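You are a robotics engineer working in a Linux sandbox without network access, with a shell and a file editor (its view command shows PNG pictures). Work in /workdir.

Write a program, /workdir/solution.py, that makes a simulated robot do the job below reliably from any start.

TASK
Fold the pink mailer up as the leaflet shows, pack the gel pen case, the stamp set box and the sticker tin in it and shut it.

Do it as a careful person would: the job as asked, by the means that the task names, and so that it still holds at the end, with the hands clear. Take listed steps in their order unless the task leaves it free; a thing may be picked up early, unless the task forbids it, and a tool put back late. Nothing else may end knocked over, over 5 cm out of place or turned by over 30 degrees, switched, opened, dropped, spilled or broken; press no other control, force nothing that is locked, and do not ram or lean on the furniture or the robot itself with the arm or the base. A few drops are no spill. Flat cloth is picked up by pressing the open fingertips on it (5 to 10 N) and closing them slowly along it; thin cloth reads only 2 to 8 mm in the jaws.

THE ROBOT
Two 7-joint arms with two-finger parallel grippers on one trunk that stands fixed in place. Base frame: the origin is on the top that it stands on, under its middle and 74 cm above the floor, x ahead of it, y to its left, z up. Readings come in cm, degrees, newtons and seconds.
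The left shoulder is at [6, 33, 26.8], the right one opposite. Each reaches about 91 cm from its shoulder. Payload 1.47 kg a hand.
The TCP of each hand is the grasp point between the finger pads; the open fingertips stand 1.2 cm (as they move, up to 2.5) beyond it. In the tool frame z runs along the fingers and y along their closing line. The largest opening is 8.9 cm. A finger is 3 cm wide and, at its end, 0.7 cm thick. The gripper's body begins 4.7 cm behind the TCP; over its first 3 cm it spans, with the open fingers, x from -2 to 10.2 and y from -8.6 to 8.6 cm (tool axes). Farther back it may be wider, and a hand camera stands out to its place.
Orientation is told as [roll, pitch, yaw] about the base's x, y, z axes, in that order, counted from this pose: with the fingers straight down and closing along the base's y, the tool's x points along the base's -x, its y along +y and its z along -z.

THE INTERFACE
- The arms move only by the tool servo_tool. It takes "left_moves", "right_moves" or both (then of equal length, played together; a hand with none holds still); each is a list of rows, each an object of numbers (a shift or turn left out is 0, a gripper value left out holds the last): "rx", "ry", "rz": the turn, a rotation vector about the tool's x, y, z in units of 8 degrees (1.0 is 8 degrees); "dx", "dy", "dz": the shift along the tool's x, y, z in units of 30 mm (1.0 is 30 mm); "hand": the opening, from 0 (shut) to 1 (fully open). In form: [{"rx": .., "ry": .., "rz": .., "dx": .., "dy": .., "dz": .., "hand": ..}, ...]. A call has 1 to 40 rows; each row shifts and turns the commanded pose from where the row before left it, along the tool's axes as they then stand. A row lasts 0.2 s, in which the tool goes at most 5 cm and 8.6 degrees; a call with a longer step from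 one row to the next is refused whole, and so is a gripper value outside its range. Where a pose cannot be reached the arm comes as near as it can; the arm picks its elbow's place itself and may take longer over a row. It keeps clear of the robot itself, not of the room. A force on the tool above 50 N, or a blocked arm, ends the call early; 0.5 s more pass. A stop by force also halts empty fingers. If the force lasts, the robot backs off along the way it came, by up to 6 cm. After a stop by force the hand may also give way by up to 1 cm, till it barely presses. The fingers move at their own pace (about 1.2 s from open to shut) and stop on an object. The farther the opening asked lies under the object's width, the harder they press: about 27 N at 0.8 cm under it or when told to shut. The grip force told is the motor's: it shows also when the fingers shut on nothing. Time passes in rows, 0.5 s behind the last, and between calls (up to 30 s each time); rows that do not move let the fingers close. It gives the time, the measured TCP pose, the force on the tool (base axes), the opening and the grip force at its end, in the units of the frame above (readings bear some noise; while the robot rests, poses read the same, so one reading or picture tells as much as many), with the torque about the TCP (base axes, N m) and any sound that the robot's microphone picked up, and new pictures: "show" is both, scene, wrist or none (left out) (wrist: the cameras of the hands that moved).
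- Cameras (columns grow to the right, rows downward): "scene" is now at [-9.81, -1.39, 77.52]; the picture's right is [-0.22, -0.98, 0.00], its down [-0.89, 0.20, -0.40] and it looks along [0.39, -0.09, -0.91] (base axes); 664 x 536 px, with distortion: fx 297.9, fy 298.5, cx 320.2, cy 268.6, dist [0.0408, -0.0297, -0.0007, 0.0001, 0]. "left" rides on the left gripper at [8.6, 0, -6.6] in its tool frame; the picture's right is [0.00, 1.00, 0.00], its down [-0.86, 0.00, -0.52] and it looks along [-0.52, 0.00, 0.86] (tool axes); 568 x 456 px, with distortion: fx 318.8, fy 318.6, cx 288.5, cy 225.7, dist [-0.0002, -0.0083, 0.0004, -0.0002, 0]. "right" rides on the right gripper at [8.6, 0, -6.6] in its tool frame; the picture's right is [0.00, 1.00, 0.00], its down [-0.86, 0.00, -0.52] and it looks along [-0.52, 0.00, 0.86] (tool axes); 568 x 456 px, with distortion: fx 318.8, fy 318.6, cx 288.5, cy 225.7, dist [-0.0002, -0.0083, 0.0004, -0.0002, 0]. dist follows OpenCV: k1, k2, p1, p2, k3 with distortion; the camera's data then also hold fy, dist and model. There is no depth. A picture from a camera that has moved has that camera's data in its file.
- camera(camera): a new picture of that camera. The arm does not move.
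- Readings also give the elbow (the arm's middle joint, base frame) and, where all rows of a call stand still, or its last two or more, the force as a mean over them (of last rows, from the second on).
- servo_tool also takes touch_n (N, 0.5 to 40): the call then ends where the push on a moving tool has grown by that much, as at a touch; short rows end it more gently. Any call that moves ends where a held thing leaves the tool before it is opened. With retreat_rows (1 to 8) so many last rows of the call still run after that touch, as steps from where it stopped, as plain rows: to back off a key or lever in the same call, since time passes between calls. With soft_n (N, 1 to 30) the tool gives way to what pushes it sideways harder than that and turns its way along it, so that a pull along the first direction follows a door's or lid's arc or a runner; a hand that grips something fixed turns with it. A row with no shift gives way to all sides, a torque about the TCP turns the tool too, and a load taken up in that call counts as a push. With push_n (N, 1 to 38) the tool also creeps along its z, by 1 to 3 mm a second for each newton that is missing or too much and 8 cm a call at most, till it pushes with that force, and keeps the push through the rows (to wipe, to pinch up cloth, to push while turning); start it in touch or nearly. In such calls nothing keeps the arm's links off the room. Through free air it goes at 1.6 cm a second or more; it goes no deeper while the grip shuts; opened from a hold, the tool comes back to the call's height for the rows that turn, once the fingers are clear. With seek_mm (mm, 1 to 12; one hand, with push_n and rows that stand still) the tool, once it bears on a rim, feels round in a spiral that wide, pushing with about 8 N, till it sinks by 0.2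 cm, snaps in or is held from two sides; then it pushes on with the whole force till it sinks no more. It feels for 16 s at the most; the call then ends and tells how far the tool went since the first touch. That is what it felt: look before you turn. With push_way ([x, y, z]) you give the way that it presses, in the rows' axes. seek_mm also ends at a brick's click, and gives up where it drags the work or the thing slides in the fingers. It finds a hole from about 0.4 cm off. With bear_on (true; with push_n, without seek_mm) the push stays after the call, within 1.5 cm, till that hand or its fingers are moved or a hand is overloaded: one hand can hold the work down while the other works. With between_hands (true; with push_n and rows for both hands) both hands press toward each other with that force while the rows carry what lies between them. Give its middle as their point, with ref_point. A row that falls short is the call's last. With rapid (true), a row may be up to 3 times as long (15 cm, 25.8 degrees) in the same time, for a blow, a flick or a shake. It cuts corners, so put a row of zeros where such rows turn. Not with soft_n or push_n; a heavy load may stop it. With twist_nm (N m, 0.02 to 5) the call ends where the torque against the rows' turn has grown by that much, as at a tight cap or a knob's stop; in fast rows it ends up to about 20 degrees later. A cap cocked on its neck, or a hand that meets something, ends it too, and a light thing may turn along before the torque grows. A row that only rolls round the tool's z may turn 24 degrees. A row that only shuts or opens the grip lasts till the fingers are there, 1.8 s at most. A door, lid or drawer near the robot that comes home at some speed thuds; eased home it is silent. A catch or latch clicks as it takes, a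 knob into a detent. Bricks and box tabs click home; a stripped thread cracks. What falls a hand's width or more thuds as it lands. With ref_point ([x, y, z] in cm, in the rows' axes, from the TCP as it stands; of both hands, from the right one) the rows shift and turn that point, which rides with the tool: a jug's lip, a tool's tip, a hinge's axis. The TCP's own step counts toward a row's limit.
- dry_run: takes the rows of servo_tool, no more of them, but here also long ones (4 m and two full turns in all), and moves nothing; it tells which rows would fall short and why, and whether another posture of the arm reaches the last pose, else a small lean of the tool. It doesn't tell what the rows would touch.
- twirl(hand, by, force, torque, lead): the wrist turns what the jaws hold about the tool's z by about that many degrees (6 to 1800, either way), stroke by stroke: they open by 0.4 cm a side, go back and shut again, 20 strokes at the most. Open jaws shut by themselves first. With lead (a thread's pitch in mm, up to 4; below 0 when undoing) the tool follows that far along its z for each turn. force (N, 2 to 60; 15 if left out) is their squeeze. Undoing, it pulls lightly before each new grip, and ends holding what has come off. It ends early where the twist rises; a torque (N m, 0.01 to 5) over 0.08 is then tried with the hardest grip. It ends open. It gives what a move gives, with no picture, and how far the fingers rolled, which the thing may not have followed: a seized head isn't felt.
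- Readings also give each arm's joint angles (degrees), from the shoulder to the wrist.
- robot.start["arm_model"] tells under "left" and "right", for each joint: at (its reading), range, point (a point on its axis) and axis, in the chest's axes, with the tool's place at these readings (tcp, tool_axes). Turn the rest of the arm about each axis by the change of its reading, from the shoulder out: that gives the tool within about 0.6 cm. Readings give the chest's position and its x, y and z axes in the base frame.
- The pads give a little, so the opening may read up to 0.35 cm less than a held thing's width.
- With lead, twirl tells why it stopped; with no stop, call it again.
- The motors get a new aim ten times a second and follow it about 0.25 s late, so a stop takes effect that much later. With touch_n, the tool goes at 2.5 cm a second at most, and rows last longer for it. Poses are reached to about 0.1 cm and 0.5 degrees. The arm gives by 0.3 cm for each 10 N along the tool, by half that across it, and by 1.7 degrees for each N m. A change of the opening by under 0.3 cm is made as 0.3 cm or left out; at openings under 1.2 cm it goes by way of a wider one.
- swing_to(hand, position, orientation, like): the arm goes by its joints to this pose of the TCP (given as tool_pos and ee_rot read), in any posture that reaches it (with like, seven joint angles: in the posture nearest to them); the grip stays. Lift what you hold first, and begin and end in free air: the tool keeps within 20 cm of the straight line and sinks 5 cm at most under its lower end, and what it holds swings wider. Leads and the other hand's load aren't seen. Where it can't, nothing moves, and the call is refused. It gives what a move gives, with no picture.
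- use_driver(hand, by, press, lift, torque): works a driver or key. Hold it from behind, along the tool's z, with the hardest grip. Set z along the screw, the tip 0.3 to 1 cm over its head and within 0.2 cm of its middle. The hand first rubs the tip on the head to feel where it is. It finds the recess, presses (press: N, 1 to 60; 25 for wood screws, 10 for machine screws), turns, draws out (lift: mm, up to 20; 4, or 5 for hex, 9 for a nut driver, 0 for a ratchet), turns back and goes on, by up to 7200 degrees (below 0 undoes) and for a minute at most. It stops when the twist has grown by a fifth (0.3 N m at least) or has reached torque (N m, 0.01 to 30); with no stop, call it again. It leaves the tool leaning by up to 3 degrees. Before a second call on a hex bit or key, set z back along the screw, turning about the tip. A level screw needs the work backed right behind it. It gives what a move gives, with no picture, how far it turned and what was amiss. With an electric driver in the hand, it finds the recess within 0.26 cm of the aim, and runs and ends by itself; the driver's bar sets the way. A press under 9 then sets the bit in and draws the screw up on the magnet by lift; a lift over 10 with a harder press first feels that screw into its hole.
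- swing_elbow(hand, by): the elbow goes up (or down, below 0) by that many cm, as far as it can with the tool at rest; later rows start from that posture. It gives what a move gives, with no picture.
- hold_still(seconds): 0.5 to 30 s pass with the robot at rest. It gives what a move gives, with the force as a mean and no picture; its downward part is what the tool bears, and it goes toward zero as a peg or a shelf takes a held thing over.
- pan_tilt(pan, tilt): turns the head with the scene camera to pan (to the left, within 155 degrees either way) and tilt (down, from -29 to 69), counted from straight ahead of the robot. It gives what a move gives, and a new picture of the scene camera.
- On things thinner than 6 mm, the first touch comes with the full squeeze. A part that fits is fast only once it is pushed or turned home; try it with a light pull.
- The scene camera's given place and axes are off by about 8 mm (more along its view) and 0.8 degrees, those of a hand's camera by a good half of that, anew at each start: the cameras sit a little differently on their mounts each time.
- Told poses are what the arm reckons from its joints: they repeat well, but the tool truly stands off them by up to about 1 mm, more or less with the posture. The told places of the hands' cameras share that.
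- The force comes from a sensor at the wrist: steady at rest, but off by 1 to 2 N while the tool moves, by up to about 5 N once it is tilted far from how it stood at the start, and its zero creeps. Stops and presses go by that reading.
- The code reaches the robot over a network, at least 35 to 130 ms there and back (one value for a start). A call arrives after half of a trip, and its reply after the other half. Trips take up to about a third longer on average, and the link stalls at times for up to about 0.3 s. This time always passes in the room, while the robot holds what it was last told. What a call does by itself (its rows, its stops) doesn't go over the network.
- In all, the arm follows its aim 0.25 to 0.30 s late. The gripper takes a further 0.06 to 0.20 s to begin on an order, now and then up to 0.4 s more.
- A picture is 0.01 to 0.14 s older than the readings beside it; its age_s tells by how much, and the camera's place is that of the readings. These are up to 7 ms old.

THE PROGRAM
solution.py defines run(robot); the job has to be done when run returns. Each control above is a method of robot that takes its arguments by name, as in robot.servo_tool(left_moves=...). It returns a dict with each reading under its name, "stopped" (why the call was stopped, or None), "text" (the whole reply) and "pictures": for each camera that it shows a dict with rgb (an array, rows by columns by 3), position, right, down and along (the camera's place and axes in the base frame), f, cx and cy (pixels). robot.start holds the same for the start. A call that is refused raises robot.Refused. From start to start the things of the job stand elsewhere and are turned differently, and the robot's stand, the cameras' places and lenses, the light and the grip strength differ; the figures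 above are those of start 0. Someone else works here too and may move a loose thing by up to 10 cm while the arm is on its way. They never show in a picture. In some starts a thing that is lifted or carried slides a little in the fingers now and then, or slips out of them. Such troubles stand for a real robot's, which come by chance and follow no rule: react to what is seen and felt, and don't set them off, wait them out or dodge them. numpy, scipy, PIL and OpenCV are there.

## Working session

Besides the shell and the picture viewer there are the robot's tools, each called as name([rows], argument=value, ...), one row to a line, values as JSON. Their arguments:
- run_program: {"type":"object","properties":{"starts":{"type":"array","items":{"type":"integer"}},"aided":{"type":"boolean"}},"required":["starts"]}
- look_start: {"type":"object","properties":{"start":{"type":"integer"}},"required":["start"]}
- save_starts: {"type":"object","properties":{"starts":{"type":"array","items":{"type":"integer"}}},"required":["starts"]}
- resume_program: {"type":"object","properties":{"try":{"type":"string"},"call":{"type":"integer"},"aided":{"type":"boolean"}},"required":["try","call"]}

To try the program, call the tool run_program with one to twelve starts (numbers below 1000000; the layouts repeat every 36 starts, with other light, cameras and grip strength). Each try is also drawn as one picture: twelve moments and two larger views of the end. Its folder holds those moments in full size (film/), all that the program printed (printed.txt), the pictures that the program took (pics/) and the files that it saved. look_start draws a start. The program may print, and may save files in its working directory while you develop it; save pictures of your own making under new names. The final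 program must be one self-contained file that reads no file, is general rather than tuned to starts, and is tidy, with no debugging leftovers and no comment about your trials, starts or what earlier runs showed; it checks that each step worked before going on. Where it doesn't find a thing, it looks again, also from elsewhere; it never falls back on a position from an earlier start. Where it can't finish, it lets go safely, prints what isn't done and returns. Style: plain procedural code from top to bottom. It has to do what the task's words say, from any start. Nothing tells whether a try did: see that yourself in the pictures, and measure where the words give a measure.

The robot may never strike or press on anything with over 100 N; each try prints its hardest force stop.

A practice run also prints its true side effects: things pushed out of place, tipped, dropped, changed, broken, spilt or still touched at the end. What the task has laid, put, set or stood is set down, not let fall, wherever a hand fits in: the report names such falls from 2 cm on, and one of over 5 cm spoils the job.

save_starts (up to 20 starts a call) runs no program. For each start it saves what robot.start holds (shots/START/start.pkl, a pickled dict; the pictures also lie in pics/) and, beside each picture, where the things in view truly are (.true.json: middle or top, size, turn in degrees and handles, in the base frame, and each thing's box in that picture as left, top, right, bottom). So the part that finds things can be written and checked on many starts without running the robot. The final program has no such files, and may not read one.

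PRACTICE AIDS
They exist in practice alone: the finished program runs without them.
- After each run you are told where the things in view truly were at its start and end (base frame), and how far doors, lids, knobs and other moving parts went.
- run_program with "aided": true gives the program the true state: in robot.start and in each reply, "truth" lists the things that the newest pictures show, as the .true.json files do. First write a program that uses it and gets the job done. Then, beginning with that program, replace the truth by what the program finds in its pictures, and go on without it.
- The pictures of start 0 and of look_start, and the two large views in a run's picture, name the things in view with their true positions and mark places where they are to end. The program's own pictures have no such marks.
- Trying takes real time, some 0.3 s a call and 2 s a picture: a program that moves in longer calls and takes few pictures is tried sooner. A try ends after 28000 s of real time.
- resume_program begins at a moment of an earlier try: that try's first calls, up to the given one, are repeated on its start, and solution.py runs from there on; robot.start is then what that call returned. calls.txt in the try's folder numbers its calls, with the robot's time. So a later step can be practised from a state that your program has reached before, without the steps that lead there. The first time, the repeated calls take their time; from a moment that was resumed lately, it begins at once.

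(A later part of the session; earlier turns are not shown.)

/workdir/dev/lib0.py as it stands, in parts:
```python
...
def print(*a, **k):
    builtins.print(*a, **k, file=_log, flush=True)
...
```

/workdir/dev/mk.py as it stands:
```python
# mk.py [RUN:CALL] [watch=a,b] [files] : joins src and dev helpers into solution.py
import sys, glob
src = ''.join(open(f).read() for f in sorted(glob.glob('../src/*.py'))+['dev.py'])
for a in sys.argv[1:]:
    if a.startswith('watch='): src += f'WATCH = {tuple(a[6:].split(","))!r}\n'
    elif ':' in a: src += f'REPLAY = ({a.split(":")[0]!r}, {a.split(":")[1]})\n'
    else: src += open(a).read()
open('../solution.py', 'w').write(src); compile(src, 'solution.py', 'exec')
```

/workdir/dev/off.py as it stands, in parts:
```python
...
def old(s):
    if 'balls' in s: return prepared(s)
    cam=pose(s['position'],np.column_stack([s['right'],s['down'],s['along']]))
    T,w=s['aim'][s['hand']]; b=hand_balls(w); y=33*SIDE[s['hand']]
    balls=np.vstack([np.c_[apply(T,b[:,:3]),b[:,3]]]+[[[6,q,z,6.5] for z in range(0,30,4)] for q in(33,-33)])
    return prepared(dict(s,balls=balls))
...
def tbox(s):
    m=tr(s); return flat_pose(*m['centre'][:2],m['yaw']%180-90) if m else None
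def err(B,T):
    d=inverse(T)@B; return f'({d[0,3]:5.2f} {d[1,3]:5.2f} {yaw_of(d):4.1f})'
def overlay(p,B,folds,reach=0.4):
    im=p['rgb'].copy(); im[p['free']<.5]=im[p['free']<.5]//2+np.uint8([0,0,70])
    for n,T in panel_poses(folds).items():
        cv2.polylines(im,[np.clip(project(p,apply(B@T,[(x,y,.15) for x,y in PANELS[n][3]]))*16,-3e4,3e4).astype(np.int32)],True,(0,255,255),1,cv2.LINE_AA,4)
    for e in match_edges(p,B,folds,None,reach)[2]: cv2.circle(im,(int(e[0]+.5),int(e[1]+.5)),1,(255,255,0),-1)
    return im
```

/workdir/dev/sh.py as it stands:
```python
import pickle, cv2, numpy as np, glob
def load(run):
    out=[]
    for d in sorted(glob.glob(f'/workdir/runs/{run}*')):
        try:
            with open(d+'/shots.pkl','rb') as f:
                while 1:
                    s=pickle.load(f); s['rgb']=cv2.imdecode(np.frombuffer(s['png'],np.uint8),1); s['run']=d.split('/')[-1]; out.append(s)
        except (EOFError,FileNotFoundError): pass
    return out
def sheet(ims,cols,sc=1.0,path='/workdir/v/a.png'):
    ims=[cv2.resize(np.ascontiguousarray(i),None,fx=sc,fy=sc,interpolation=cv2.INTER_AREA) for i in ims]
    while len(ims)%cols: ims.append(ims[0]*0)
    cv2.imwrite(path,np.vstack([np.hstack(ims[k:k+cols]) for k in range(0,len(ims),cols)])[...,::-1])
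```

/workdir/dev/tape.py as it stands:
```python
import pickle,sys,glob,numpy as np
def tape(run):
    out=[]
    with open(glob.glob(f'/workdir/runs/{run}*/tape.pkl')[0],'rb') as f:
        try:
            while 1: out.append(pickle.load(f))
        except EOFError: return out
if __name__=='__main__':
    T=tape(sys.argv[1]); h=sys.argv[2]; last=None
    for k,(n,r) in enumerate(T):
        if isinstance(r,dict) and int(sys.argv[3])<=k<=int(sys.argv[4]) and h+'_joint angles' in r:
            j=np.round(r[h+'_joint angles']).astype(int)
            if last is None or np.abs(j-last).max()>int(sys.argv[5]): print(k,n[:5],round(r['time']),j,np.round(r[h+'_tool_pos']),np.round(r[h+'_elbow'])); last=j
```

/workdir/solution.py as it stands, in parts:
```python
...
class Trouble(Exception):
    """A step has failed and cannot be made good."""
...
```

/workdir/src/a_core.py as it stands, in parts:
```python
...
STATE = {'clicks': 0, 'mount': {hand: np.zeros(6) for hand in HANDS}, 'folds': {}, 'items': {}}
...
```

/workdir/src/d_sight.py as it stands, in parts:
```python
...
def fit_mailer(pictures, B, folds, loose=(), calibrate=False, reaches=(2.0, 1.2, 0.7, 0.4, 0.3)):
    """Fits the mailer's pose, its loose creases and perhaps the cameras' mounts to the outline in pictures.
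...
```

run_program(starts=[37,2,5,8], aided=true)

```text
start 37: the program ran to its end; ended at 455 s after 240 calls; force stops 0; side effects: order box on the floor; picture: runs/055_start37/film.png
truly, at the start (base frame, cm): pink mailer middle [34.3, -18.9, 0.2], turned 84.0 degrees; gel pen case middle [21.3, 22.8, 1.4], turned 74.0 degrees; pink mailer inside top [33.9, -18.8, 0.3], turned 84.0 degrees; stamp set box middle [29.5, 20.4, 1.5], turned 74.0 degrees; sticker tin middle [37.6, 18.1, 1.4], turned 74.0 degrees; order board middle [29.5, 20.4, 0.3], turned 74.0 degrees; pink mailer right inner wall middle [36.6, 1.2, 0.2], turned to 0.0 degrees (shut 90.0, open 0.0); pink mailer right outer wall middle [35.8, -6.0, 0.2], turned to -0.0 degrees (shut 90.0, open 0.0); pink mailer right front ear middle [44.5, -8.2, 0.2], turned to -0.0 degrees (shut 90.0, open 0.0); pink mailer right wall top middle [36.2, -2.4, 0.2], turned to 0.0 degrees (shut 90.0, open 0.0); pink mailer front wall middle [43.3, -19.9, 0.2], turned to 0.0 degrees (shut 90.0, open 0.0); pink mailer right back ear middle [26.7, -6.2, 0.2], turned to 0.0 degrees (shut 90.0, open 0.0); pink mailer back wall middle [25.2, -17.9, 0.2], turned to -0.0 degrees (shut 90.0, open 0.0); pink mailer right lid wing middle [17.6, -6.0, 0.2], turned to 0.0 degrees (shut 90.0, open 0.0); pink mailer left front ear middle [41.9, -31.6, 0.2], turned to -0.0 degrees (shut 90.0, open 0.0); pink mailer left outer wall middle [32.8, -31.8, 0.2], turned to -0.0 degrees (shut 90.0, open 0.0)
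truly, at the end (base frame, cm): pink mailer middle [54.0, -17.0, -73.8], turned -163.0 degrees; gel pen case middle [52.0, -16.7, -72.9], turned -170.0 degrees; pink mailer inside top [54.1, -17.4, -73.7], turned -163.0 degrees; stamp set box middle [53.2, -18.8, -69.7], turned 153.0 degrees; sticker tin middle [55.9, -11.4, -71.4], turned -163.0 degrees; order board middle [29.5, 20.4, 0.3], turned 74.0 degrees
truly, parts that move: pink mailer right inner wall turns from 90 (shut) to 0 (open) degrees: 0 at the start, 0 to 109.1 on the way, 93 at the end; pink mailer right outer wall turns from 90 (shut) to 0 (open) degrees: -0 at the start, -0.3 to 90.4 on the way, 89.6 at the end; pink mailer right front ear turns from 90 (shut) to 0 (open) degrees: -0 at the start, -0 to 163.5 on the way, 89.8 at the end; pink mailer right wall top turns from 90 (shut) to 0 (open) degrees: 0 at the start, 0 to 87.6 on the way, 86.4 at the end; pink mailer front wall turns from 90 (shut) to 0 (open) degrees: 0 at the start, -41.6 to 90.3 on the way, 90.3 at the end; pink mailer right back ear turns from 90 (shut) to 0 (open) degrees: 0 at the start, 0 to 161.8 on the way, 89.5 at the end; pink mailer back wall turns from 90 (shut) to 0 (open) degrees: -0 at the start, -0 to 136.9 on the way, 90.9 at the end; pink mailer right lid wing turns from 90 (shut) to 0 (open) degrees: 0 at the start, 0 to 170.1 on the way, 98.2 at the end
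Not done: the mailer is not to be seen as it should be

start 2: the program ran to its end; ended at 280 s after 143 calls; force stops 0; side effects: none; picture: runs/055_start2/film.png
truly, at the start (base frame, cm): pink mailer middle [29.5, -10.8, 0.2], turned 125.0 degrees; gel pen case middle [21.9, 25.5, 1.4], turned 91.0 degrees; pink mailer inside top [29.2, -11.0, 0.3], turned 125.0 degrees; stamp set box middle [30.4, 25.7, 1.5], turned 91.0 degrees; sticker tin middle [38.9, 25.8, 1.4], turned 91.0 degrees; pink mailer left front ear middle [43.7, -15.3, 0.2], turned to -0.0 degrees (shut 90.0, open 0.0); pink mailer front wall middle [37.0, -5.6, 0.2], turned to 0.0 degrees (shut 90.0, open 0.0); pink mailer left outer wall middle [37.0, -21.4, 0.2], turned to -0.0 degrees (shut 90.0, open 0.0); pink mailer left wall top middle [39.1, -24.4, 0.2], turned to 0.0 degrees (shut 90.0, open 0.0); pink mailer left inner wall middle [41.2, -27.4, 0.2], turned to 0.0 degrees (shut 90.0, open 0.0); order board middle [30.4, 25.7, 0.3], turned 91.0 degrees; pink mailer right front ear middle [30.1, 4.0, 0.2], turned to -0.0 degrees (shut 90.0, open 0.0); burnisher middle [41.5, 54.0, 1.2], turned 94.0 degrees; pink mailer left back ear middle [29.0, -25.6, 0.2], turned to 0.0 degrees (shut 90.0, open 0.0); pink mailer back wall middle [22.1, -16.1, 0.2], turned to -0.0 degrees (shut 90.0, open 0.0); pink mailer right outer wall middle [22.1, -0.2, 0.2], turned to -0.0 degrees (shut 90.0, open 0.0)
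truly, at the end (base frame, cm): pink mailer middle [38.8, -11.6, 0.2], turned 81.0 degrees; gel pen case middle [21.9, 25.5, 1.4], turned 91.0 degrees; pink mailer inside top [38.4, -11.5, 0.3], turned 81.0 degrees; stamp set box middle [30.4, 25.7, 1.5], turned 91.0 degrees; sticker tin middle [38.9, 25.8, 1.4], turned 91.0 degrees; pink mailer right lid wing middle [32.7, 0.4, 12.1], turned to 1.3 degrees (shut 90.0, open 0.0); pink mailer right wall top middle [40.2, -2.4, 6.9], turned to 88.8 degrees (shut 90.0, open 0.0); pink mailer right outer wall middle [40.3, -2.1, 3.5], turned to 89.6 degrees (shut 90.0, open 0.0); order board middle [30.4, 25.7, 0.3], turned 91.0 degrees; pink mailer right inner wall middle [40.2, -2.8, 3.6], turned to 90.6 degrees (shut 90.0, open 0.0); pink mailer right front ear middle [43.4, -2.9, 3.4], turned to 89.5 degrees (shut 90.0, open 0.0); pink mailer lid middle [31.0, -10.4, 12.1], turned to -20.3 degrees (shut 90.0, open 0.0); pink mailer tuck flap middle [27.9, -9.9, 20.0], turned to -0.0 degrees (shut 90.0, open 0.0); pink mailer back wall middle [33.1, -10.7, 3.5], turned to 88.9 degrees (shut 90.0, open 0.0); pink mailer front wall middle [44.6, -12.4, 3.5], turned to 89.0 degrees (shut 90.0, open 0.0); pink mailer left lid wing middle [29.4, -21.2, 12.1], turned to 0.6 degrees (shut 90.0, open 0.0)
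truly, parts that move: pink mailer left front ear turns from 90 (shut) to 0 (open) degrees: -0 at the start, -0 to 160 on the way, 89.5 at the end; pink mailer front wall turns from 90 (shut) to 0 (open) degrees: 0 at the start, -42 to 89.7 on the way, 89 at the end; pink mailer left outer wall turns from 90 (shut) to 0 (open) degrees: -0 at the start, -2.6 to 90.4 on the way, 89.6 at the end; pink mailer left wall top turns from 90 (shut) to 0 (open) degrees: 0 at the start, -0.1 to 89.8 on the way, 87.8 at the end; pink mailer left inner wall turns from 90 (shut) to 0 (open) degrees: 0 at the start, 0 to 110 on the way, 91.6 at the end; pink mailer right front ear turns from 90 (shut) to 0 (open) degrees: -0 at the start, -0 to 165.9 on the way, 89.5 at the end; pink mailer left back ear turns from 90 (shut) to 0 (open) degrees: 0 at the start, -0.2 to 157 on the way, 89.5 at the end; pink mailer back wall turns from 90 (shut) to 0 (open) degrees: -0 at the start, -0 to 137 on the way, 88.9 at the end
Not done: the gel pen case could not be packed

start 5: the program ran to its end; ended at 540 s after 276 calls; force stops 1, the hardest at 50 N; side effects: none; picture: runs/055_start5/film.png
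truly, at the start (base frame, cm): pink mailer middle [29.5, -32.2, 0.2], turned 113.0 degrees; gel pen case middle [14.0, 14.5, 1.4], turned 64.0 degrees; pink mailer inside top [29.1, -32.3, 0.3], turned 113.0 degrees; stamp set box middle [21.6, 10.7, 1.5], turned 64.0 degrees; sticker tin middle [29.2, 7.0, 1.4], turned 64.0 degrees; pink mailer right front ear middle [33.2, -17.8, 0.2], turned to -0.0 degrees (shut 90.0, open 0.0); pink mailer left front ear middle [42.3, -39.6, 0.2], turned to -0.0 degrees (shut 90.0, open 0.0); pink mailer left wall top middle [35.9, -47.5, 0.2], turned to 0.0 degrees (shut 90.0, open 0.0); pink mailer left inner wall middle [37.3, -50.9, 0.2], turned to 0.0 degrees (shut 90.0, open 0.0); pink mailer left outer wall middle [34.4, -44.1, 0.2], turned to -0.0 degrees (shut 90.0, open 0.0); pink mailer front wall middle [37.8, -28.7, 0.2], turned to 0.0 degrees (shut 90.0, open 0.0); pink mailer right inner wall middle [21.7, -13.5, 0.2], turned to 0.0 degrees (shut 90.0, open 0.0); pink mailer right wall top middle [23.1, -16.8, 0.2], turned to 0.0 degrees (shut 90.0, open 0.0); pink mailer right outer wall middle [24.5, -20.2, 0.2], turned to -0.0 degrees (shut 90.0, open 0.0); order board middle [21.6, 10.7, 0.3], turned 64.0 degrees; pink mailer back wall middle [21.1, -35.7, 0.2], turned to -0.0 degrees (shut 90.0, open 0.0)
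truly, at the end (base frame, cm): pink mailer middle [41.3, -21.8, 0.2], turned 86.0 degrees; gel pen case middle [42.0, -22.0, 1.1], turned 85.0 degrees; stamp set box middle [41.5, -21.9, 2.8], turned 87.0 degrees; sticker tin middle [41.4, -21.8, 4.4], turned 86.0 degrees; pink mailer right wall top middle [41.9, -12.5, 6.9], turned to 87.7 degrees (shut 90.0, open 0.0); pink mailer left wall top middle [40.8, -31.0, 6.9], turned to 87.7 degrees (shut 90.0, open 0.0); pink mailer left front ear middle [44.0, -31.2, 3.4], turned to 89.5 degrees (shut 90.0, open 0.0); pink mailer right front ear middle [45.1, -12.8, 3.4], turned to 89.5 degrees (shut 90.0, open 0.0); pink mailer right lid wing middle [41.6, -13.6, 4.3], turned to 95.8 degrees (shut 90.0, open 0.0); pink mailer right outer wall middle [42.0, -12.2, 3.5], turned to 89.6 degrees (shut 90.0, open 0.0); pink mailer left lid wing middle [40.6, -29.8, 4.3], turned to 99.9 degrees (shut 90.0, open 0.0); pink mailer left outer wall middle [40.7, -31.4, 3.5], turned to 89.6 degrees (shut 90.0, open 0.0); pink mailer right inner wall middle [41.9, -12.9, 3.6], turned to 91.7 degrees (shut 90.0, open 0.0); pink mailer left inner wall middle [40.8, -30.7, 3.6], turned to 91.7 degrees (shut 90.0, open 0.0); pink mailer left back ear middle [37.6, -30.8, 3.4], turned to 89.5 degrees (shut 90.0, open 0.0); pink mailer lid middle [41.1, -21.8, 6.8], turned to 91.5 degrees (shut 90.0, open 0.0)
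truly, parts that move: pink mailer right front ear turns from 90 (shut) to 0 (open) degrees: -0 at the start, -0 to 164 on the way, 89.5 at the end; pink mailer left front ear turns from 90 (shut) to 0 (open) degrees: -0 at the start, -0 to 163.3 on the way, 89.5 at the end; pink mailer left wall top turns from 90 (shut) to 0 (open) degrees: 0 at the start, 0 to 89.7 on the way, 87.7 at the end; pink mailer left inner wall turns from 90 (shut) to 0 (open) degrees: 0 at the start, 0 to 101.8 on the way, 91.7 at the end; pink mailer left outer wall turns from 90 (shut) to 0 (open) degrees: -0 at the start, -2 to 90.3 on the way, 89.6 at the end; pink mailer front wall turns from 90 (shut) to 0 (open) degrees: 0 at the start, -42.7 to 90.9 on the way, 89.4 at the end; pink mailer right inner wall turns from 90 (shut) to 0 (open) degrees: 0 at the start, 0 to 108.1 on the way, 91.7 at the end; pink mailer right wall top turns from 90 (shut) to 0 (open) degrees: 0 at the start, 0 to 88.1 on the way, 87.7 at the end

start 8: the program ran to its end; ended at 215 s after 110 calls; force stops 1, the hardest at 51 N; side effects: order box right front ear is still touched; order box right back ear is still touched; order box left inner is still touched; picture: runs/055_start8/film.png
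truly, at the start (base frame, cm): pink mailer middle [29.1, -21.7, 0.2], turned 73.0 degrees; gel pen case middle [24.7, 10.6, 1.4], turned 154.0 degrees; pink mailer inside top [28.8, -21.6, 0.3], turned 73.0 degrees; stamp set box middle [28.4, 18.3, 1.5], turned 154.0 degrees; sticker tin middle [32.1, 25.9, 1.4], turned 154.0 degrees; order board middle [28.4, 18.3, 0.3], turned 154.0 degrees; pink mailer right inner wall middle [35.0, -2.4, 0.2], turned to 0.0 degrees (shut 90.0, open 0.0); pink mailer right wall top middle [34.0, -5.8, 0.2], turned to 0.0 degrees (shut 90.0, open 0.0); pink mailer front wall middle [37.8, -24.4, 0.2], turned to 0.0 degrees (shut 90.0, open 0.0); pink mailer right front ear middle [41.1, -13.1, 0.2], turned to -0.0 degrees (shut 90.0, open 0.0); pink mailer right outer wall middle [32.9, -9.3, 0.2], turned to -0.0 degrees (shut 90.0, open 0.0); pink mailer back wall middle [20.4, -19.1, 0.2], turned to -0.0 degrees (shut 90.0, open 0.0); pink mailer right back ear middle [24.0, -7.8, 0.2], turned to 0.0 degrees (shut 90.0, open 0.0); pink mailer left front ear middle [34.3, -35.6, 0.2], turned to -0.0 degrees (shut 90.0, open 0.0); pink mailer left outer wall middle [25.4, -34.1, 0.2], turned to -0.0 degrees (shut 90.0, open 0.0); pink mailer left back ear middle [17.1, -30.4, 0.2], turned to 0.0 degrees (shut 90.0, open 0.0)
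truly, at the end (base frame, cm): pink mailer middle [40.6, -15.6, 0.2], turned 87.0 degrees; gel pen case middle [24.7, 10.6, 1.4], turned 154.0 degrees; pink mailer inside top [40.2, -15.6, 0.3], turned 87.0 degrees; stamp set box middle [28.4, 18.3, 1.5], turned 154.0 degrees; pink mailer left inner wall middle [40.0, -27.3, 6.2], turned to 64.5 degrees (shut 90.0, open 0.0); pink mailer right front ear middle [44.5, -6.6, 3.6], turned to 91.4 degrees (shut 90.0, open 0.0); pink mailer right back ear middle [37.3, -6.2, 3.7], turned to 91.0 degrees (shut 90.0, open 0.0); pink mailer right outer wall middle [41.2, -2.6, 0.2], turned to 0.4 degrees (shut 90.0, open 0.0); pink mailer left front ear middle [43.7, -25.0, 3.6], turned to 89.4 degrees (shut 90.0, open 0.0); pink mailer left wall top middle [39.9, -30.4, 4.6], turned to 56.1 degrees (shut 90.0, open 0.0); pink mailer left back ear middle [36.4, -25.0, 3.7], turned to 82.5 degrees (shut 90.0, open 0.0); pink mailer left outer wall middle [40.0, -27.8, 2.2], turned to 37.8 degrees (shut 90.0, open 0.0); pink mailer right wall top middle [41.3, 1.0, 0.2], turned to 0.8 degrees (shut 90.0, open 0.0); pink mailer left lid wing middle [30.9, -26.1, 11.8], turned to -1.5 degrees (shut 90.0, open 0.0); pink mailer front wall middle [46.7, -15.8, 3.5], turned to 83.8 degrees (shut 90.0, open 0.0); pink mailer back wall middle [34.3, -15.3, 3.5], turned to 81.7 degrees (shut 90.0, open 0.0)
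truly, parts that move: pink mailer right inner wall turns from 90 (shut) to 0 (open) degrees: 0 at the start, 0 to 0.6 on the way, 0.6 at the end; pink mailer right wall top turns from 90 (shut) to 0 (open) degrees: 0 at the start, 0 to 0.8 on the way, 0.8 at the end; pink mailer front wall turns from 90 (shut) to 0 (open) degrees: 0 at the start, -41.5 to 89.8 on the way, 83.8 at the end; pink mailer right front ear turns from 90 (shut) to 0 (open) degrees: -0 at the start, -0 to 164.7 on the way, 91.4 at the end; pink mailer right outer wall turns from 90 (shut) to 0 (open) degrees: -0 at the start, -0.3 to 1.6 on the way, 0.4 at the end; pink mailer back wall turns from 90 (shut) to 0 (open) degrees: -0 at the start, -0 to 136.8 on the way, 81.7 at the end; pink mailer right back ear turns from 90 (shut) to 0 (open) degrees: 0 at the start, 0 to 160.6 on the way, 91 at the end; pink mailer left front ear turns from 90 (shut) to 0 (open) degrees: -0 at the start, -0 to 158 on the way, 89.4 at the end
Not done: the right hand could not go its way
```

```bash
cd /workdir; for d in runs/055*; do echo $d; cut -c1-150 $d/log.txt | grep -v "c1[0-9]\] look"; done
```

```text
runs/055_start2
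[40s c19] calibrated 4 0.95 {'left': array([-0.1,  0.2, -0. , -0.6, -0. ,  0.4]), 'right': array([ 0.2, -0.2, -0.7, -0.3, -0. , -0.1])}
[40s c19] == raise_front right
[47s c22] look r ok 0.97 moved(-0.0 -0.1 0) | true (-0.0 0.1 z0.2 y-0 t0)
[53s c28] look r ok 0.96 moved(0.0 -0.0 0) | true (0.0 0.1 z0.2 y-0 t0)
[69s c39] plan tuck 7 [array([ 39., -11.,  -7.])] (np.float64(0.9485281374238572), np.float64(0.005959256160474463))
[78s c41] == raise_back right
[80s c44] look l ok 0.96 moved(0.1 -0.4 0) | true (-0.1 0.0 z0.2 y-0 t0)
[114s c57] look l ok 0.96 moved(-0.2 0.0 -0) back=67 | true (-0.0 0.1 z0.2 y-0 t0) back=67
[114s c57] plan inner 0 [] (np.float64(0.0), np.float64(0.005432957464246464))
[114s c57] == fold_ears left
[141s c65] look l ok 0.92 moved(0.0 0.0 0) back=78 | true (-0.0 -0.0 z0.2 y-0 t0) back=78
[141s c65] == take_ears left
[155s c75]   pressed 10 -0.07
[160s c78] look r ok 0.88 moved(0.1 -0.2 -1) back=87 | true (-0.2 -0.0 z0.2 y0 t0) back=85
[160s c78] == bend_lid_back right
[173s c83] look r ok 0.89 moved(-0.3 -0.1 -1) lid=-24 | true (-0.1 -0.1 z0.2 y1 t0) lid=-21
[173s c83] == fold_ears right
[193s c90] look r ok 0.92 moved(-0.1 0.1 -1) lid=-24 | true (-0.1 0.0 z0.2 y0 t0) lid=-21
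[193s c90] == roll_side right
[220s c106] side right width 1.0 clicks 2
[220s c106] == take_side right
[232s c115] look l ok 0.93 moved(0.4 0.1 0) lid=-22 | true (-0.0 -0.0 z0.2 y0 t0) lid=-20
[232s c115] == roll_side left
[260s c132] side left width 0.95 clicks 2
[261s c134] look l ok 0.90 moved(0.1 -0.2 -1) lid=-13 | true (0.1 0.2 z0.3 y0 t1) lid=-20
[264s c136] == pack_item gel pen case
[264s c136]   with right
[271s c137]   cross low 1
[275s c138] short: right 27.3 [175.5 -61.3 -93.3 102.1 -60.3  80.9  53.8] ['right hand out of reach, approached as far as the arm can: row 16 (row 16:
[275s c138]   with right
[275s c138]   cross low 0
[276s c139] short: right 27.1 [175.6 -64.1 -91.3 101.7 -62.8  83.3  54.5] ['right hand out of reach, approached as far as the arm can: row 2 (row 2: j
[276s c139]   with right
[276s c139]   cross low 0
[277s c140] short: right 27.1 [175.5 -62.9 -92.1 102.1 -61.8  82.1  54.1] ['right hand out of reach, approached as far as the arm can: row 2 (row 2: j
[277s c140]   with right
[277s c140]   cross low 0
[278s c141] short: right 27.1 [175.5 -62.9 -92.1 102.  -61.8  82.2  54.1] ['right hand out of reach, approached as far as the arm can: row 2 (row 2: j
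[278s c141]   with right
[278s c141]   cross low 0
[279s c142] short: right 26.9 [175.2 -63.  -91.8 102.2 -61.9  81.8  53.6] ['right hand out of reach, approached as far as the arm can: row 2 (row 2: j
[279s c142]   with right
[279s c142]   cross low 0
[280s c143] short: right 26.9 [175.2 -63.  -91.8 102.2 -61.9  81.8  53.6] ['right hand out of reach, approached as far as the arm can: row 2 (row 2: j
[280s c143] TROUBLE the gel pen case could not be packed
runs/055_start37
[40s c19] calibrated 4 0.95 {'left': array([-0.4,  0. , -0.4, -0.2,  0.1, -0. ]), 'right': array([ 0.2,  0.3,  0.4, -0. , -0.1, -0.1])}
[40s c19] == raise_front right
[47s c22] look r ok 0.95 moved(-0.1 -0.0 0) | true (-0.0 0.0 z0.2 y1 t0)
[52s c28] look r ok 0.96 moved(0.1 -0.1 -0) | true (0.0 0.1 z0.2 y-0 t0)
[68s c38] plan tuck 4 [array([ 40., -19.,  -1.])] (np.float64(0.4414213562373095), np.float64(0.029069947744251402))
[75s c40] == raise_back right
[77s c43] look l ok 0.94 moved(0.1 -0.3 -0) | true (-0.1 -0.0 z0.2 y-0 t0)
[109s c56] look l ok 0.91 moved(-0.1 -0.0 0) back=66 | true (0.0 0.0 z0.2 y1 t0) back=66
[109s c56] plan inner 0 [] (np.float64(0.0), np.float64(0.028482477779186176))
[109s c56] == fold_ears left
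[135s c64] look l ok 0.93 moved(-0.0 0.2 -0) back=80 | true (-0.1 -0.1 z0.3 y-0 t1) back=78
[135s c64] == take_ears left
[149s c74]   pressed 12 -0.06
[154s c77] look r ok 0.92 moved(0.2 -0.3 0) back=88 | true (-0.1 0.1 z0.2 y1 t0) back=84
[154s c77] == bend_lid_back right
[166s c82] look r ok 0.91 moved(-0.1 -0.0 -0) lid=-27 | true (-0.1 0.1 z0.2 y0 t0) back=83 lid=-21
[166s c82] == fold_ears right
[187s c89] look r ok 0.92 moved(0.0 -0.1 -0) lid=-27 | true (-0.1 0.2 z0.2 y0 t0) back=83 lid=-21
[187s c89] == roll_side right
[214s c105] side right width 0.97 clicks 2
[214s c105] == take_side right
[225s c114] look l ok 0.95 moved(0.2 0.2 0) lid=-22 | true (-0.1 -0.1 z0.2 y0 t0) ri=98 rt=82 lid=-20
[225s c114] == roll_side left
[252s c131] side left width 0.92 clicks 2
[254s c133] look l ok 0.93 moved(0.0 -0.1 -0) lid=-21 | true (-0.0 -0.0 z0.2 y-0 t0) ri=99 rt=82 lid=-20
[257s c135] == pack_item gel pen case
[257s c135]   with right
[264s c136]   cross low 0
[269s c138]   item fit 0.72 off 1.4 true at (0.0 -0.1 z1.4 y1 t0)
[271s c140]   item fit 0.72 off 0.1 true at (-0.0 -0.0 z1.4 y1 t0)
[276s c144]   grip 3.96
[278s c145]   cross low 0
[286s c148]   put True 3.96 [0. 1. 2.]
[290s c152] look r ok 0.87 moved(-0.9 0.1 1) lid=-12 | true (0.2 -0.1 z0.2 y-0 t0) lid=-21 rt=80
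[290s c152]   item fit 0.72 off 0.6 true at (-0.0 -0.0 z1.1 y0 t0)
[290s c152]   in box [ 0.9 -0.3 87.8]
[290s c152] == pack_item stamp set box
[290s c152]   with right
[290s c152]   cross low 0
[294s c154]   item fit 0.68 off 0.9 true at (-0.1 -0.0 z1.5 y0 t0)
[296s c156]   item fit 0.67 off 0.1 true at (-0.2 -0.1 z1.5 y0 t0)
[301s c160]   grip 4.81
[303s c161]   cross low 0
[310s c164]   put True 4.81 [ 1.  0. -0.]
[314s c168] look r ok 0.86 moved(-0.4 -0.0 -0) lid=-18 | true (0.1 -0.1 z0.2 y0 t0) lid=-21 rt=80
[314s c168]   item fit 0.78 off 0.3 true at (-0.1 0.1 z2.8 y0 t0)
[314s c168]   in box [ 0.5 -0.1 90. ]
[314s c168] == pack_item sticker tin
[314s c168]   with right
[314s c168]   cross low 0
[318s c170]   item fit 0.75 off 1.2 true at (-0.1 -0.0 z1.4 y0 t0)
[320s c172]   item fit 0.61 off 3.1 true at (-0.2 0.5 z1.4 y1 t0)
[320s c172]   pick failed [ 0.  0. -0.]
[323s c174]   with right
[323s c174]   cross low 0
[324s c176]   item fit 0.75 off 8.5 true at (-0.0 0.2 z1.4 y-1 t0)
[324s c176]   with right
[324s c176]   cross low 0
[325s c178]   item fit 0.76 off 0.1 true at (-0.0 0.1 z1.4 y-1 t0)
[327s c180]   item fit 0.75 off 0.1 true at (-0.1 -0.0 z1.4 y-1 t0)
[332s c184]   grip 4.49
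[334s c185]   cross low 0
[341s c188]   put True 4.49 [ 0.  0. -1.]
[346s c192] look r ok 0.87 moved(-0.0 -0.0 -0) lid=-18 | true (0.1 -0.1 z0.2 y0 t0) lid=-21 rt=80
[346s c192]   item fit 0.76 off 0.1 true at (-0.1 -0.0 z4.4 y0 t0)
[346s c192]   in box [ 0.3 -0.  90. ]
[346s c192] == shut right
[356s c196] look r ok 0.92 moved(0.3 -0.2 -0) lid=-22 | true (-0.2 0.0 z0.2 y0 t0) rt=80 ri=99
[367s c203] look l ok 0.97 moved(0.2 0.1 -0) lid=-21 | true (-0.1 -0.0 z0.2 y0 t0) ri=99 rt=80
[367s c203] == fold_wing left
[380s c208] look l ok 0.92 moved(-0.1 -0.0 -0) lid=-13 lw=97 | true (-0.1 -0.0 z0.2 y1 t0) ri=100 rt=80
[397s c219] look r ok 0.87 moved(0.1 -0.2 0) lid=-13 | true (-0.1 0.1 z0.2 y0 t0) lid=-13
[397s c219] == fold_wing right
[410s c224] look r ok 0.55 moved(4.4 -1.0 26) lid=6 rw=97 | true (-0.1 0.0 z0.2 y1 t0) rw=5 lid=3
[453s c238] look r BAD 0.00 moved(0.0 0.0 0) lid=90 | true (10.5 -0.5 z-73.8 y83 t0)
[455s c240] look r BAD 0.18 moved(0.0 0.0 0) lid=90 | true (10.5 -0.5 z-73.8 y83 t0)
[455s c240] TROUBLE the mailer is not to be seen as it should be
runs/055_start5
[42s c19] calibrated 4 0.95 {'left': array([-0.2, -0.3,  0.2,  0.2,  0.4, -0.4]), 'right': array([-0. ,  0.3,  0.5,  0.1,  0.4, -0.1])}
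[42s c19] == raise_front right
[49s c22] look r ok 0.95 moved(-0.1 -0.0 0) | true (0.0 -0.1 z0.2 y0 t0)
[56s c29] look r ok 0.94 moved(0.0 -0.2 -0) | true (0.0 -0.1 z0.2 y0 t0)
[64s c35] stopped: stopped in row 6 (left hand): the force on the tool passed its limit at 50 N (the readings are from after the stop); the commanded 
[86s c46] look r ok 0.97 moved(-0.4 -0.2 -1) | true (-0.1 0.0 z0.2 y0 t0)
[89s c48] look r ok 0.94 moved(-0.0 0.0 0) | true (-0.1 -0.0 z0.2 y0 t0)
[93s c50] look l ok 0.96 moved(0.0 -0.0 -0) | true (-0.1 0.0 z0.2 y0 t0)
[96s c52] look l ok 0.95 moved(0.0 -0.0 -0) | true (-0.1 0.0 z0.2 y0 t0)
[96s c52] calibrated 4 0.95 {'left': array([-0.3, -0.3,  0.2,  0.1,  0.4, -0.3]), 'right': array([ 0. ,  0.3,  0.5,  0.1,  0.3, -0. ])}
[96s c52] == raise_front right
[103s c55] look r ok 0.95 moved(-0.1 -0.0 0) | true (-0.0 0.0 z0.2 y0 t0)
[109s c61] look r ok 0.92 moved(-0.0 -0.4 -0) | true (0.0 -0.0 z0.2 y0 t0)
[126s c72] plan tuck 8 [array([ 41., -21.,  -2.])] (np.float64(1.258505747976789), np.float64(0.03756690123947537))
[135s c74] == raise_back right
[138s c77] look l ok 0.97 moved(0.3 -0.4 0) | true (-0.2 -0.2 z0.2 y-0 t0)
[169s c89] look l ok 0.95 moved(-0.1 0.0 0) back=65 | true (-0.2 -0.1 z0.2 y-0 t0) back=66
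[169s c89] plan inner 0 [] (np.float64(0.0), np.float64(0.05670121049583084))
[169s c89] == fold_ears left
[196s c97] look l ok 0.92 moved(0.1 0.0 0) back=79 | true (-0.3 -0.1 z0.2 y-0 t0) back=79
[196s c97] == take_ears left
[211s c108]   pressed 12 -0.18
[216s c111] look r ok 0.87 moved(-0.1 -0.1 -1) back=89 | true (-0.2 -0.1 z0.2 y1 t0) back=86
[216s c111] == bend_lid_back right
[227s c116] look r ok 0.87 moved(-0.2 -0.1 -0) lid=-26 | true (-0.1 0.1 z0.2 y0 t0) back=85 lid=-21
[227s c116] == fold_ears right
[248s c123] look r ok 0.85 moved(-0.0 -0.0 -1) lid=-25 | true (-0.2 0.2 z0.2 y1 t0) lid=-20
[248s c123] == roll_side right
[276s c139] side right width 1.64 clicks 2
[276s c139] == take_side right
[289s c148] look l ok 0.91 moved(0.7 0.4 0) lid=-22 | true (-0.1 -0.2 z0.2 y-1 t0) lid=-20
[289s c148] == roll_side left
[317s c165] side left width 0.96 clicks 2
[320s c167] look l ok 0.88 moved(0.1 -0.1 -1) lid=-20 | true (-0.2 -0.2 z0.2 y0 t0) lid=-20
[323s c169] == pack_item gel pen case
[323s c169]   with right
[330s c170]   cross low 1
[336s c172]   item fit 0.72 off 1.0 true at (-0.1 -0.0 z1.4 y1 t0)
[338s c174]   item fit 0.73 off 0.1 true at (-0.1 0.0 z1.4 y1 t0)
[343s c178]   grip 3.96
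[345s c179]   cross low 1
[355s c182]   put True 3.96 [ 0. -0.  1.]
[359s c186] look r ok 0.81 moved(-0.8 0.2 1) lid=-9 | true (0.1 -0.2 z0.2 y-0 t0) lid=-20
[359s c186]   item fit 0.74 off 0.6 true at (-0.1 0.0 z1.1 y-1 t0)
[359s c186]   in box [ 0.9 -0.2 89.5]
[359s c186] == pack_item stamp set box
[359s c186]   with right
[359s c186]   cross low 1
[364s c188]   item fit 0.73 off 1.4 true at (-0.1 -0.0 z1.5 y0 t0)
[366s c190]   item fit 0.7 off 0.1 true at (-0.2 0.0 z1.5 y0 t0)
[371s c194]   grip 4.8
[373s c195] stopped: stopped in row 5 (right hand): the held thing left the tool; the commanded pose is now the measured one
[373s c195]   pick failed [ 0.  1. -1.]
[377s c197]   with right
[377s c197]   cross low 0
[378s c199]   item fit 0.73 off 0.7 true at (0.0 -0.0 z1.5 y1 t0)
[380s c201]   item fit 0.68 off 0.1 true at (-0.1 0.1 z1.5 y1 t0)
[385s c205]   grip 4.8
[387s c206]   cross low 1
[395s c209]   put True 4.8 [ 0. -0.  2.]
[400s c213] look r ok 0.85 moved(-0.4 -0.0 -0) lid=-18 | true (0.2 -0.2 z0.2 y-0 t0) lid=-22
[400s c213]   item fit 0.85 off 0.5 true at (-0.3 -0.0 z2.8 y0 t0)
[400s c213]   in box [ 0.4 -0.  89.8]
[400s c213] == pack_item sticker tin
[400s c213]   with right
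[400s c213]   cross low 0
[404s c215]   item fit 0.73 off 0.9 true at (-0.1 0.0 z1.4 y2 t0)
[406s c217]   item fit 0.71 off 0.0 true at (-0.1 0.0 z1.4 y2 t0)
[411s c221]   grip 4.48
[413s c222]   cross low 1
[420s c225]   put True 4.48 [ 0.  0. -1.]
[424s c229] look r ok 0.84 moved(-0.0 -0.0 0) lid=-17 | true (0.2 -0.1 z0.2 y-0 t0) lid=-22
[424s c229]   item fit 0.74 off 0.5 true at (-0.1 -0.1 z4.4 y2 t0)
[424s c229]   in box [ 0.2 -0.1 87.8]
[424s c229] == shut right
[436s c233] look r ok 0.87 moved(0.3 -0.2 -0) lid=-22 | true (-0.1 0.1 z0.2 y-0 t0)
[446s c240] look l ok 0.99 moved(0.2 0.2 0) lid=-22 | true (-0.2 -0.1 z0.2 y-0 t0)
[446s c240] == fold_wing left
[460s c245] look l ok 0.95 moved(0.0 0.0 -0) lid=-19 lw=97 | true (-0.2 -0.1 z0.2 y-0 t0)
[478s c256] look r ok 0.85 moved(-0.1 -0.3 -0) lid=-18 | true (-0.2 0.1 z0.2 y-0 t0) lid=-18
[478s c256] == fold_wing right
[491s c261] look r ok 0.86 moved(0.1 -0.1 0) lid=-25 rw=97 | true (-0.2 0.0 z0.2 y-1 t0) lid=-11 rw=100
[536s c275] look r ok 0.96 moved(-0.2 -0.2 -1) lid=90 | true (-0.2 0.1 z0.2 y-0 t0) lid=92
runs/055_start8
[40s c19] calibrated 4 0.96 {'left': array([-0.1, -0.2,  0.2,  0.1,  0.3,  0.1]), 'right': array([-0.1, -0.1,  0.3,  0. ,  0.3,  0.1])}
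[40s c19] == raise_front right
[46s c22] look r ok 0.95 moved(0.0 0.0 0) | true (-0.1 -0.1 z0.2 y-0 t0)
[52s c28] look r ok 0.94 moved(0.1 -0.1 -0) | true (-0.0 -0.1 z0.2 y-0 t0)
[68s c39] plan tuck 7 [array([ 40., -16.,  -5.])] (np.float64(0.9292528739883944), np.float64(0.019928299392400685))
[76s c41] == raise_back right
[78s c44] look l ok 0.96 moved(0.1 -0.2 0) | true (-0.1 -0.1 z0.2 y-0 t0)
[110s c56] look l ok 0.93 moved(-0.0 -0.0 0) back=66 | true (-0.1 -0.1 z0.2 y-0 t0) back=66
[110s c56] plan inner 0 [] (np.float64(0.0), np.float64(0.004962228195331297))
[110s c56] == fold_ears left
[136s c64] look l ok 0.79 moved(-0.0 0.2 -0) back=81 | true (-0.1 -0.2 z0.4 y-0 t1) back=78
[136s c64] == take_ears left
[150s c76]   pressed 14 -0.04
[155s c79] look r ok 0.89 moved(0.2 -0.1 -0) back=86 | true (-0.1 -0.0 z0.2 y-0 t0) back=81
[155s c79] == bend_lid_back right
[166s c84] look r ok 0.91 moved(-0.2 -0.1 -0) lid=-25 | true (-0.1 -0.1 z0.2 y0 t0) back=80 lid=-18
[166s c84] == fold_ears right
[185s c91] look r ok 0.94 moved(-0.0 -0.0 0) lid=-24 | true (0.0 0.1 z0.2 y0 t0) back=80 lid=-18
[185s c91] == roll_side right
[211s c107] side right width 0.92 clicks 0
[211s c107] == take_side right
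[215s c110] stopped: stopped in row 3 (right hand): the force on the tool passed its limit at 51 N (the readings are from after the stop); the command
[215s c110] TROUBLE the right hand could not go its way
```

```bash
cd /workdir/dev; python3 - <<'E'
from off import *
ims=[]
for s in load('055'):
    if s['tag'].startswith('fold_tray') and 60<s['call']<115 and s['guess'].get('lid',0)==0 and s['guess'].get('back',0)>70:
        STATE['mount']=s['mount']; p=old(s); t=s['folds']; g=s['guess']
        out=f"{s['run']} {s['call']} {s['hand'][0]} true b{t.get('back')} f{t.get('front')} l{t.get('lid')} tk{t.get('tuck')} w{t.get('left wing')},{t.get('right wing')}"
        for folds,loose in ((g,('back',)),(dict(g,**t),('back',)),(dict(g,lid=1.3),('back','front')),(g,('back','lid'))):
            B,f,_,sh=fit_mailer([p],s['box'],folds,loose); out+=f" | {[round(f[n],1).item() for n in loose]} {err(B,tbox(s))[:12]}"
        print(out)
        if s['run'].endswith('8'): ims.append(overlay(p,tbox(s),dict(g,**t)))
sheet(ims,2,1.2)
E
python3 tape.py 055_start2 right 0 140 22
```

```text
055_start2 65 l true b78.1 f89.7 l1.1 tkNone wNone,0.5 | [78.3] ( 0.03  0.03 | [77.6] ( 0.04  0.02 | [77.7, 90.0] ( 0.04  0.02 | [76.5, 4.1] ( 0.04  0.01
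055_start2 78 r true b85.1 f86.8 l0.7 tk-0.0 w1.4,0.5 | [87.1] ( 0.24  0.02 | [86.7] ( 0.24  0.02 | [86.4, 72.0] ( 0.16  0.03 | [83.6, 4.7] ( 0.24  0.03
055_start37 64 l true b78.5 f89.4 l1.3 tkNone wNone,0.1 | [79.9] ( 0.08  0.08 | [79.0] ( 0.09  0.08 | [79.0, 73.3] ( 0.10  0.08 | [79.4, 0.7] ( 0.08  0.08
055_start37 77 r true b84.0 f85.4 l1.0 tk-0.0 w1.4,0.1 | [87.9] ( 0.09 -0.05 | [87.2] ( 0.09 -0.05 | [87.0, 74.4] ( 0.09 -0.05 | [85.9, 2.8] ( 0.09 -0.04
055_start5 97 l true b79.0 f89.7 l1.3 tkNone wNone,0.3 | [79.3] ( 0.25  0.10 | [78.4] ( 0.26  0.09 | [78.5, 72.5] ( 0.24  0.08 | [77.6, 2.4] ( 0.27  0.08
055_start5 111 r true b86.3 f88.9 l0.8 tk0.0 w1.4,0.3 | [89.1] ( 0.19  0.06 | [88.6] ( 0.19  0.06 | [88.3, 72.6] ( 0.13  0.07 | [84.5, 6.2] ( 0.19  0.08
055_start8 64 l true b78.5 f89.7 l1.2 tkNone wNone,0.3 | [80.6] ( 0.05  0.16 | [79.8] ( 0.06  0.16 | [79.7, 90.0] ( 0.06  0.16 | [79.9, 1.0] ( 0.06  0.16
055_start8 79 r true b80.8 f83.4 l1.0 tk-0.0 w1.4,0.3 | [85.6] ( 0.06  0.00 | [84.9] ( 0.06  0.01 | [84.7, 73.5] ( 0.06  0.01 | [82.0, 4.7] ( 0.06  0.02
0 start 0 [  13    4   16  102   -1   75 -151] [50. -9. 30.] [ 12. -30.  56.]
4 swing 11 [ -6 -37  -1 113   1  89  -6] [ 37. -36.  47.] [ -8. -32.  53.]
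8 servo 18 [ -5 -43  -1 129   3  56  -7] [ 44. -36.  47.] [-10. -32.  52.]
10 servo 23 [ 10  -3  -7 118  21  79 -38] [ 45. -22.  24.] [ 10. -33.  56.]
12 servo 29 [  21  -32   -9  140    9   77 -114] [ 33. -23.  26.] [ -4. -38.  54.]
14 servo 33 [ 10  -4  -6 120  21  79 -38] [ 45. -22.  24.] [  9. -33.  56.]
20 servo 45 [ 18  -3  16 134   1  51  89] [ 40. -10.  14.] [  9. -30.  56.]
32 servo 57 [ 20  15  15 140  -8  28  97] [39. -9.  1.] [ 17. -28.  54.]
36 servo 64 [ 12   8  16 139  14  50  74] [ 35. -13.   5.] [ 14. -30.  55.]
42 servo 80 [ 10   6  11 145  29  25  91] [ 44. -16.   6.] [ 14. -31.  55.]
50 servo 90 [ 17 -45  19 167  29  46 110] [ 29. -15.  17.] [-11. -36.  51.]
55 servo 112 [  8   6  13 145  30  26  91] [ 44. -16.   5.] [ 14. -31.  55.]
71 servo 151 [  6   2   9 131  22  54  99] [ 45. -16.  13.] [ 12. -32.  56.]
77 servo 160 [  2 -21 -10 138  24  65 -11] [ 42. -30.  24.] [  0. -34.  56.]
79 servo 165 [  50  -85 -100  180  -62   44   40] [ 27. -16.  13.] [ -9. -59.  29.]
81 servo 171 [ 60 -93 -86 151 -44  65  29] [ 38. -30.  16.] [ -4. -61.  26.]
84 servo 176 [  80  -91 -112  151  -72   39   40] [ 40. -19.   5.] [  6. -63.  24.]
88 servo 190 [ 51 -96 -93 154 -50  67  25] [ 36. -31.  13.] [ -8. -59.  23.]
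89 servo 193 [ 77 -74 -63 137 -42  77  45] [ 42. -30.  24.] [  4. -61.  37.]
91 servo 196 [ 51 -92 -85 146 -47  80  25] [ 35. -39.  13.] [ -8. -59.  26.]
96 servo 208 [107 -63 -89 147 -69  68  76] [ 38. -21.   5.] [ 19. -56.  40.]
138 servo 275 [176 -61 -93 102 -60  81  54] [35. 13. 14.] [ 32. -30.  41.]
```

View /workdir/v/a.png

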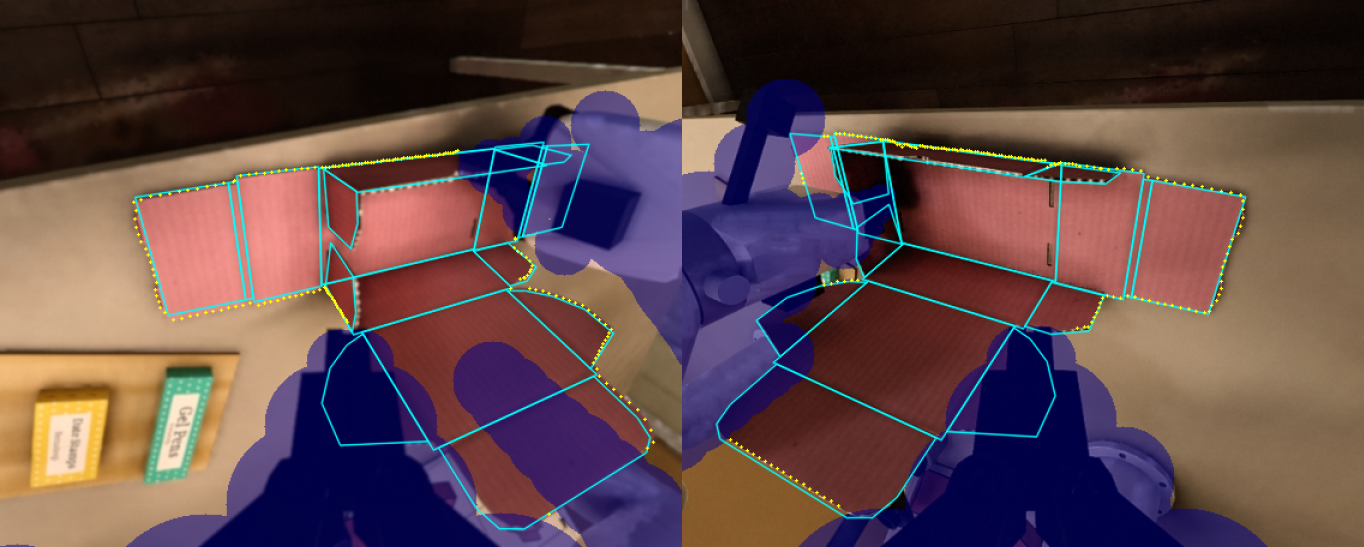

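```bash
cd /workdir/dev; python3 mk.py 055_start37:208 watch=fold_wing,shut; cat >> ../solution.py <<'E'
_c = check
def check(hand, loose=()):
    _c(hand, loose)
    if len(loose) > 1 and hand == 'right': raise Trouble('end')
E
```

```text
(no output)
```

resume_program(try="055_start37", call=208, aided=true)

```text
start 37: the program ran to its end; ended at 445 s after 69 calls; force stops 0; side effects: order box right side is still touched; order box right roll is still touched; picture: runs/056_start37/film.png
truly, at the start (base frame, cm): pink mailer middle [34.3, -18.9, 0.2], turned 84.0 degrees; gel pen case middle [21.3, 22.8, 1.4], turned 74.0 degrees; pink mailer inside top [33.9, -18.8, 0.3], turned 84.0 degrees; stamp set box middle [29.5, 20.4, 1.5], turned 74.0 degrees; sticker tin middle [37.6, 18.1, 1.4], turned 74.0 degrees; order board middle [29.5, 20.4, 0.3], turned 74.0 degrees; pink mailer right inner wall middle [36.6, 1.2, 0.2], turned to 0.0 degrees (shut 90.0, open 0.0); pink mailer right outer wall middle [35.8, -6.0, 0.2], turned to -0.0 degrees (shut 90.0, open 0.0); pink mailer right front ear middle [44.5, -8.2, 0.2], turned to -0.0 degrees (shut 90.0, open 0.0); pink mailer right wall top middle [36.2, -2.4, 0.2], turned to 0.0 degrees (shut 90.0, open 0.0); pink mailer front wall middle [43.3, -19.9, 0.2], turned to 0.0 degrees (shut 90.0, open 0.0); pink mailer right back ear middle [26.7, -6.2, 0.2], turned to 0.0 degrees (shut 90.0, open 0.0); pink mailer back wall middle [25.2, -17.9, 0.2], turned to -0.0 degrees (shut 90.0, open 0.0); pink mailer right lid wing middle [17.6, -6.0, 0.2], turned to 0.0 degrees (shut 90.0, open 0.0); pink mailer left front ear middle [41.9, -31.6, 0.2], turned to -0.0 degrees (shut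 90.0, open 0.0); pink mailer left outer wall middle [32.8, -31.8, 0.2], turned to -0.0 degrees (shut 90.0, open 0.0)
truly, at the end (base frame, cm): pink mailer middle [44.2, -20.8, 0.2], turned 115.0 degrees; gel pen case middle [45.0, -20.7, 1.1], turned 112.0 degrees; stamp set box middle [44.5, -20.7, 2.8], turned 115.0 degrees; sticker tin middle [44.5, -20.8, 4.4], turned 115.0 degrees; pink mailer right wall top middle [40.3, -12.3, 6.9], turned to 86.8 degrees (shut 90.0, open 0.0); pink mailer right outer wall middle [40.2, -12.0, 3.5], turned to 89.6 degrees (shut 90.0, open 0.0); pink mailer right front ear middle [43.2, -11.0, 3.4], turned to 89.5 degrees (shut 90.0, open 0.0); pink mailer right inner wall middle [40.5, -12.7, 3.6], turned to 92.6 degrees (shut 90.0, open 0.0); pink mailer right back ear middle [37.5, -13.7, 3.3], turned to 89.5 degrees (shut 90.0, open 0.0); pink mailer right lid wing middle [38.2, -14.6, 12.3], turned to 98.3 degrees (shut 90.0, open 0.0); pink mailer left lid wing middle [44.1, -32.8, 12.4], turned to 4.8 degrees (shut 90.0, open 0.0); pink mailer front wall middle [49.4, -18.4, 3.5], turned to 89.9 degrees (shut 90.0, open 0.0); pink mailer back wall middle [39.0, -23.1, 3.5], turned to 91.0 degrees (shut 90.0, open 0.0); pink mailer lid middle [39.4, -23.0, 12.4], turned to 2.7 degrees (shut 90.0, open 0.0); pink mailer tuck flap middle [39.9, -22.7, 21.0], turned to -0.0 degrees (shut 90.0, open 0.0); pink mailer left wall top middle [48.0, -29.2, 6.9], turned to 79.5 degrees (shut 90.0, open 0.0)
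truly, parts that move: pink mailer right inner wall turns from 90 (shut) to 0 (open) degrees: 0 at the start, 0 to 109.1 on the way, 92.6 at the end; pink mailer right outer wall turns from 90 (shut) to 0 (open) degrees: -0 at the start, -0.3 to 90.4 on the way, 89.6 at the end; pink mailer right front ear turns from 90 (shut) to 0 (open) degrees: -0 at the start, -0 to 163.5 on the way, 89.5 at the end; pink mailer right wall top turns from 90 (shut) to 0 (open) degrees: 0 at the start, 0 to 87.6 on the way, 86.8 at the end; pink mailer front wall turns from 90 (shut) to 0 (open) degrees: 0 at the start, -41.6 to 89.9 on the way, 89.9 at the end; pink mailer right back ear turns from 90 (shut) to 0 (open) degrees: 0 at the start, 0 to 161.8 on the way, 89.5 at the end; pink mailer back wall turns from 90 (shut) to 0 (open) degrees: -0 at the start, -0 to 136.9 on the way, 91 at the end; pink mailer right lid wing turns from 90 (shut) to 0 (open) degrees: 0 at the start, 0 to 170.1 on the way, 98.3 at the end
Not done: end
```

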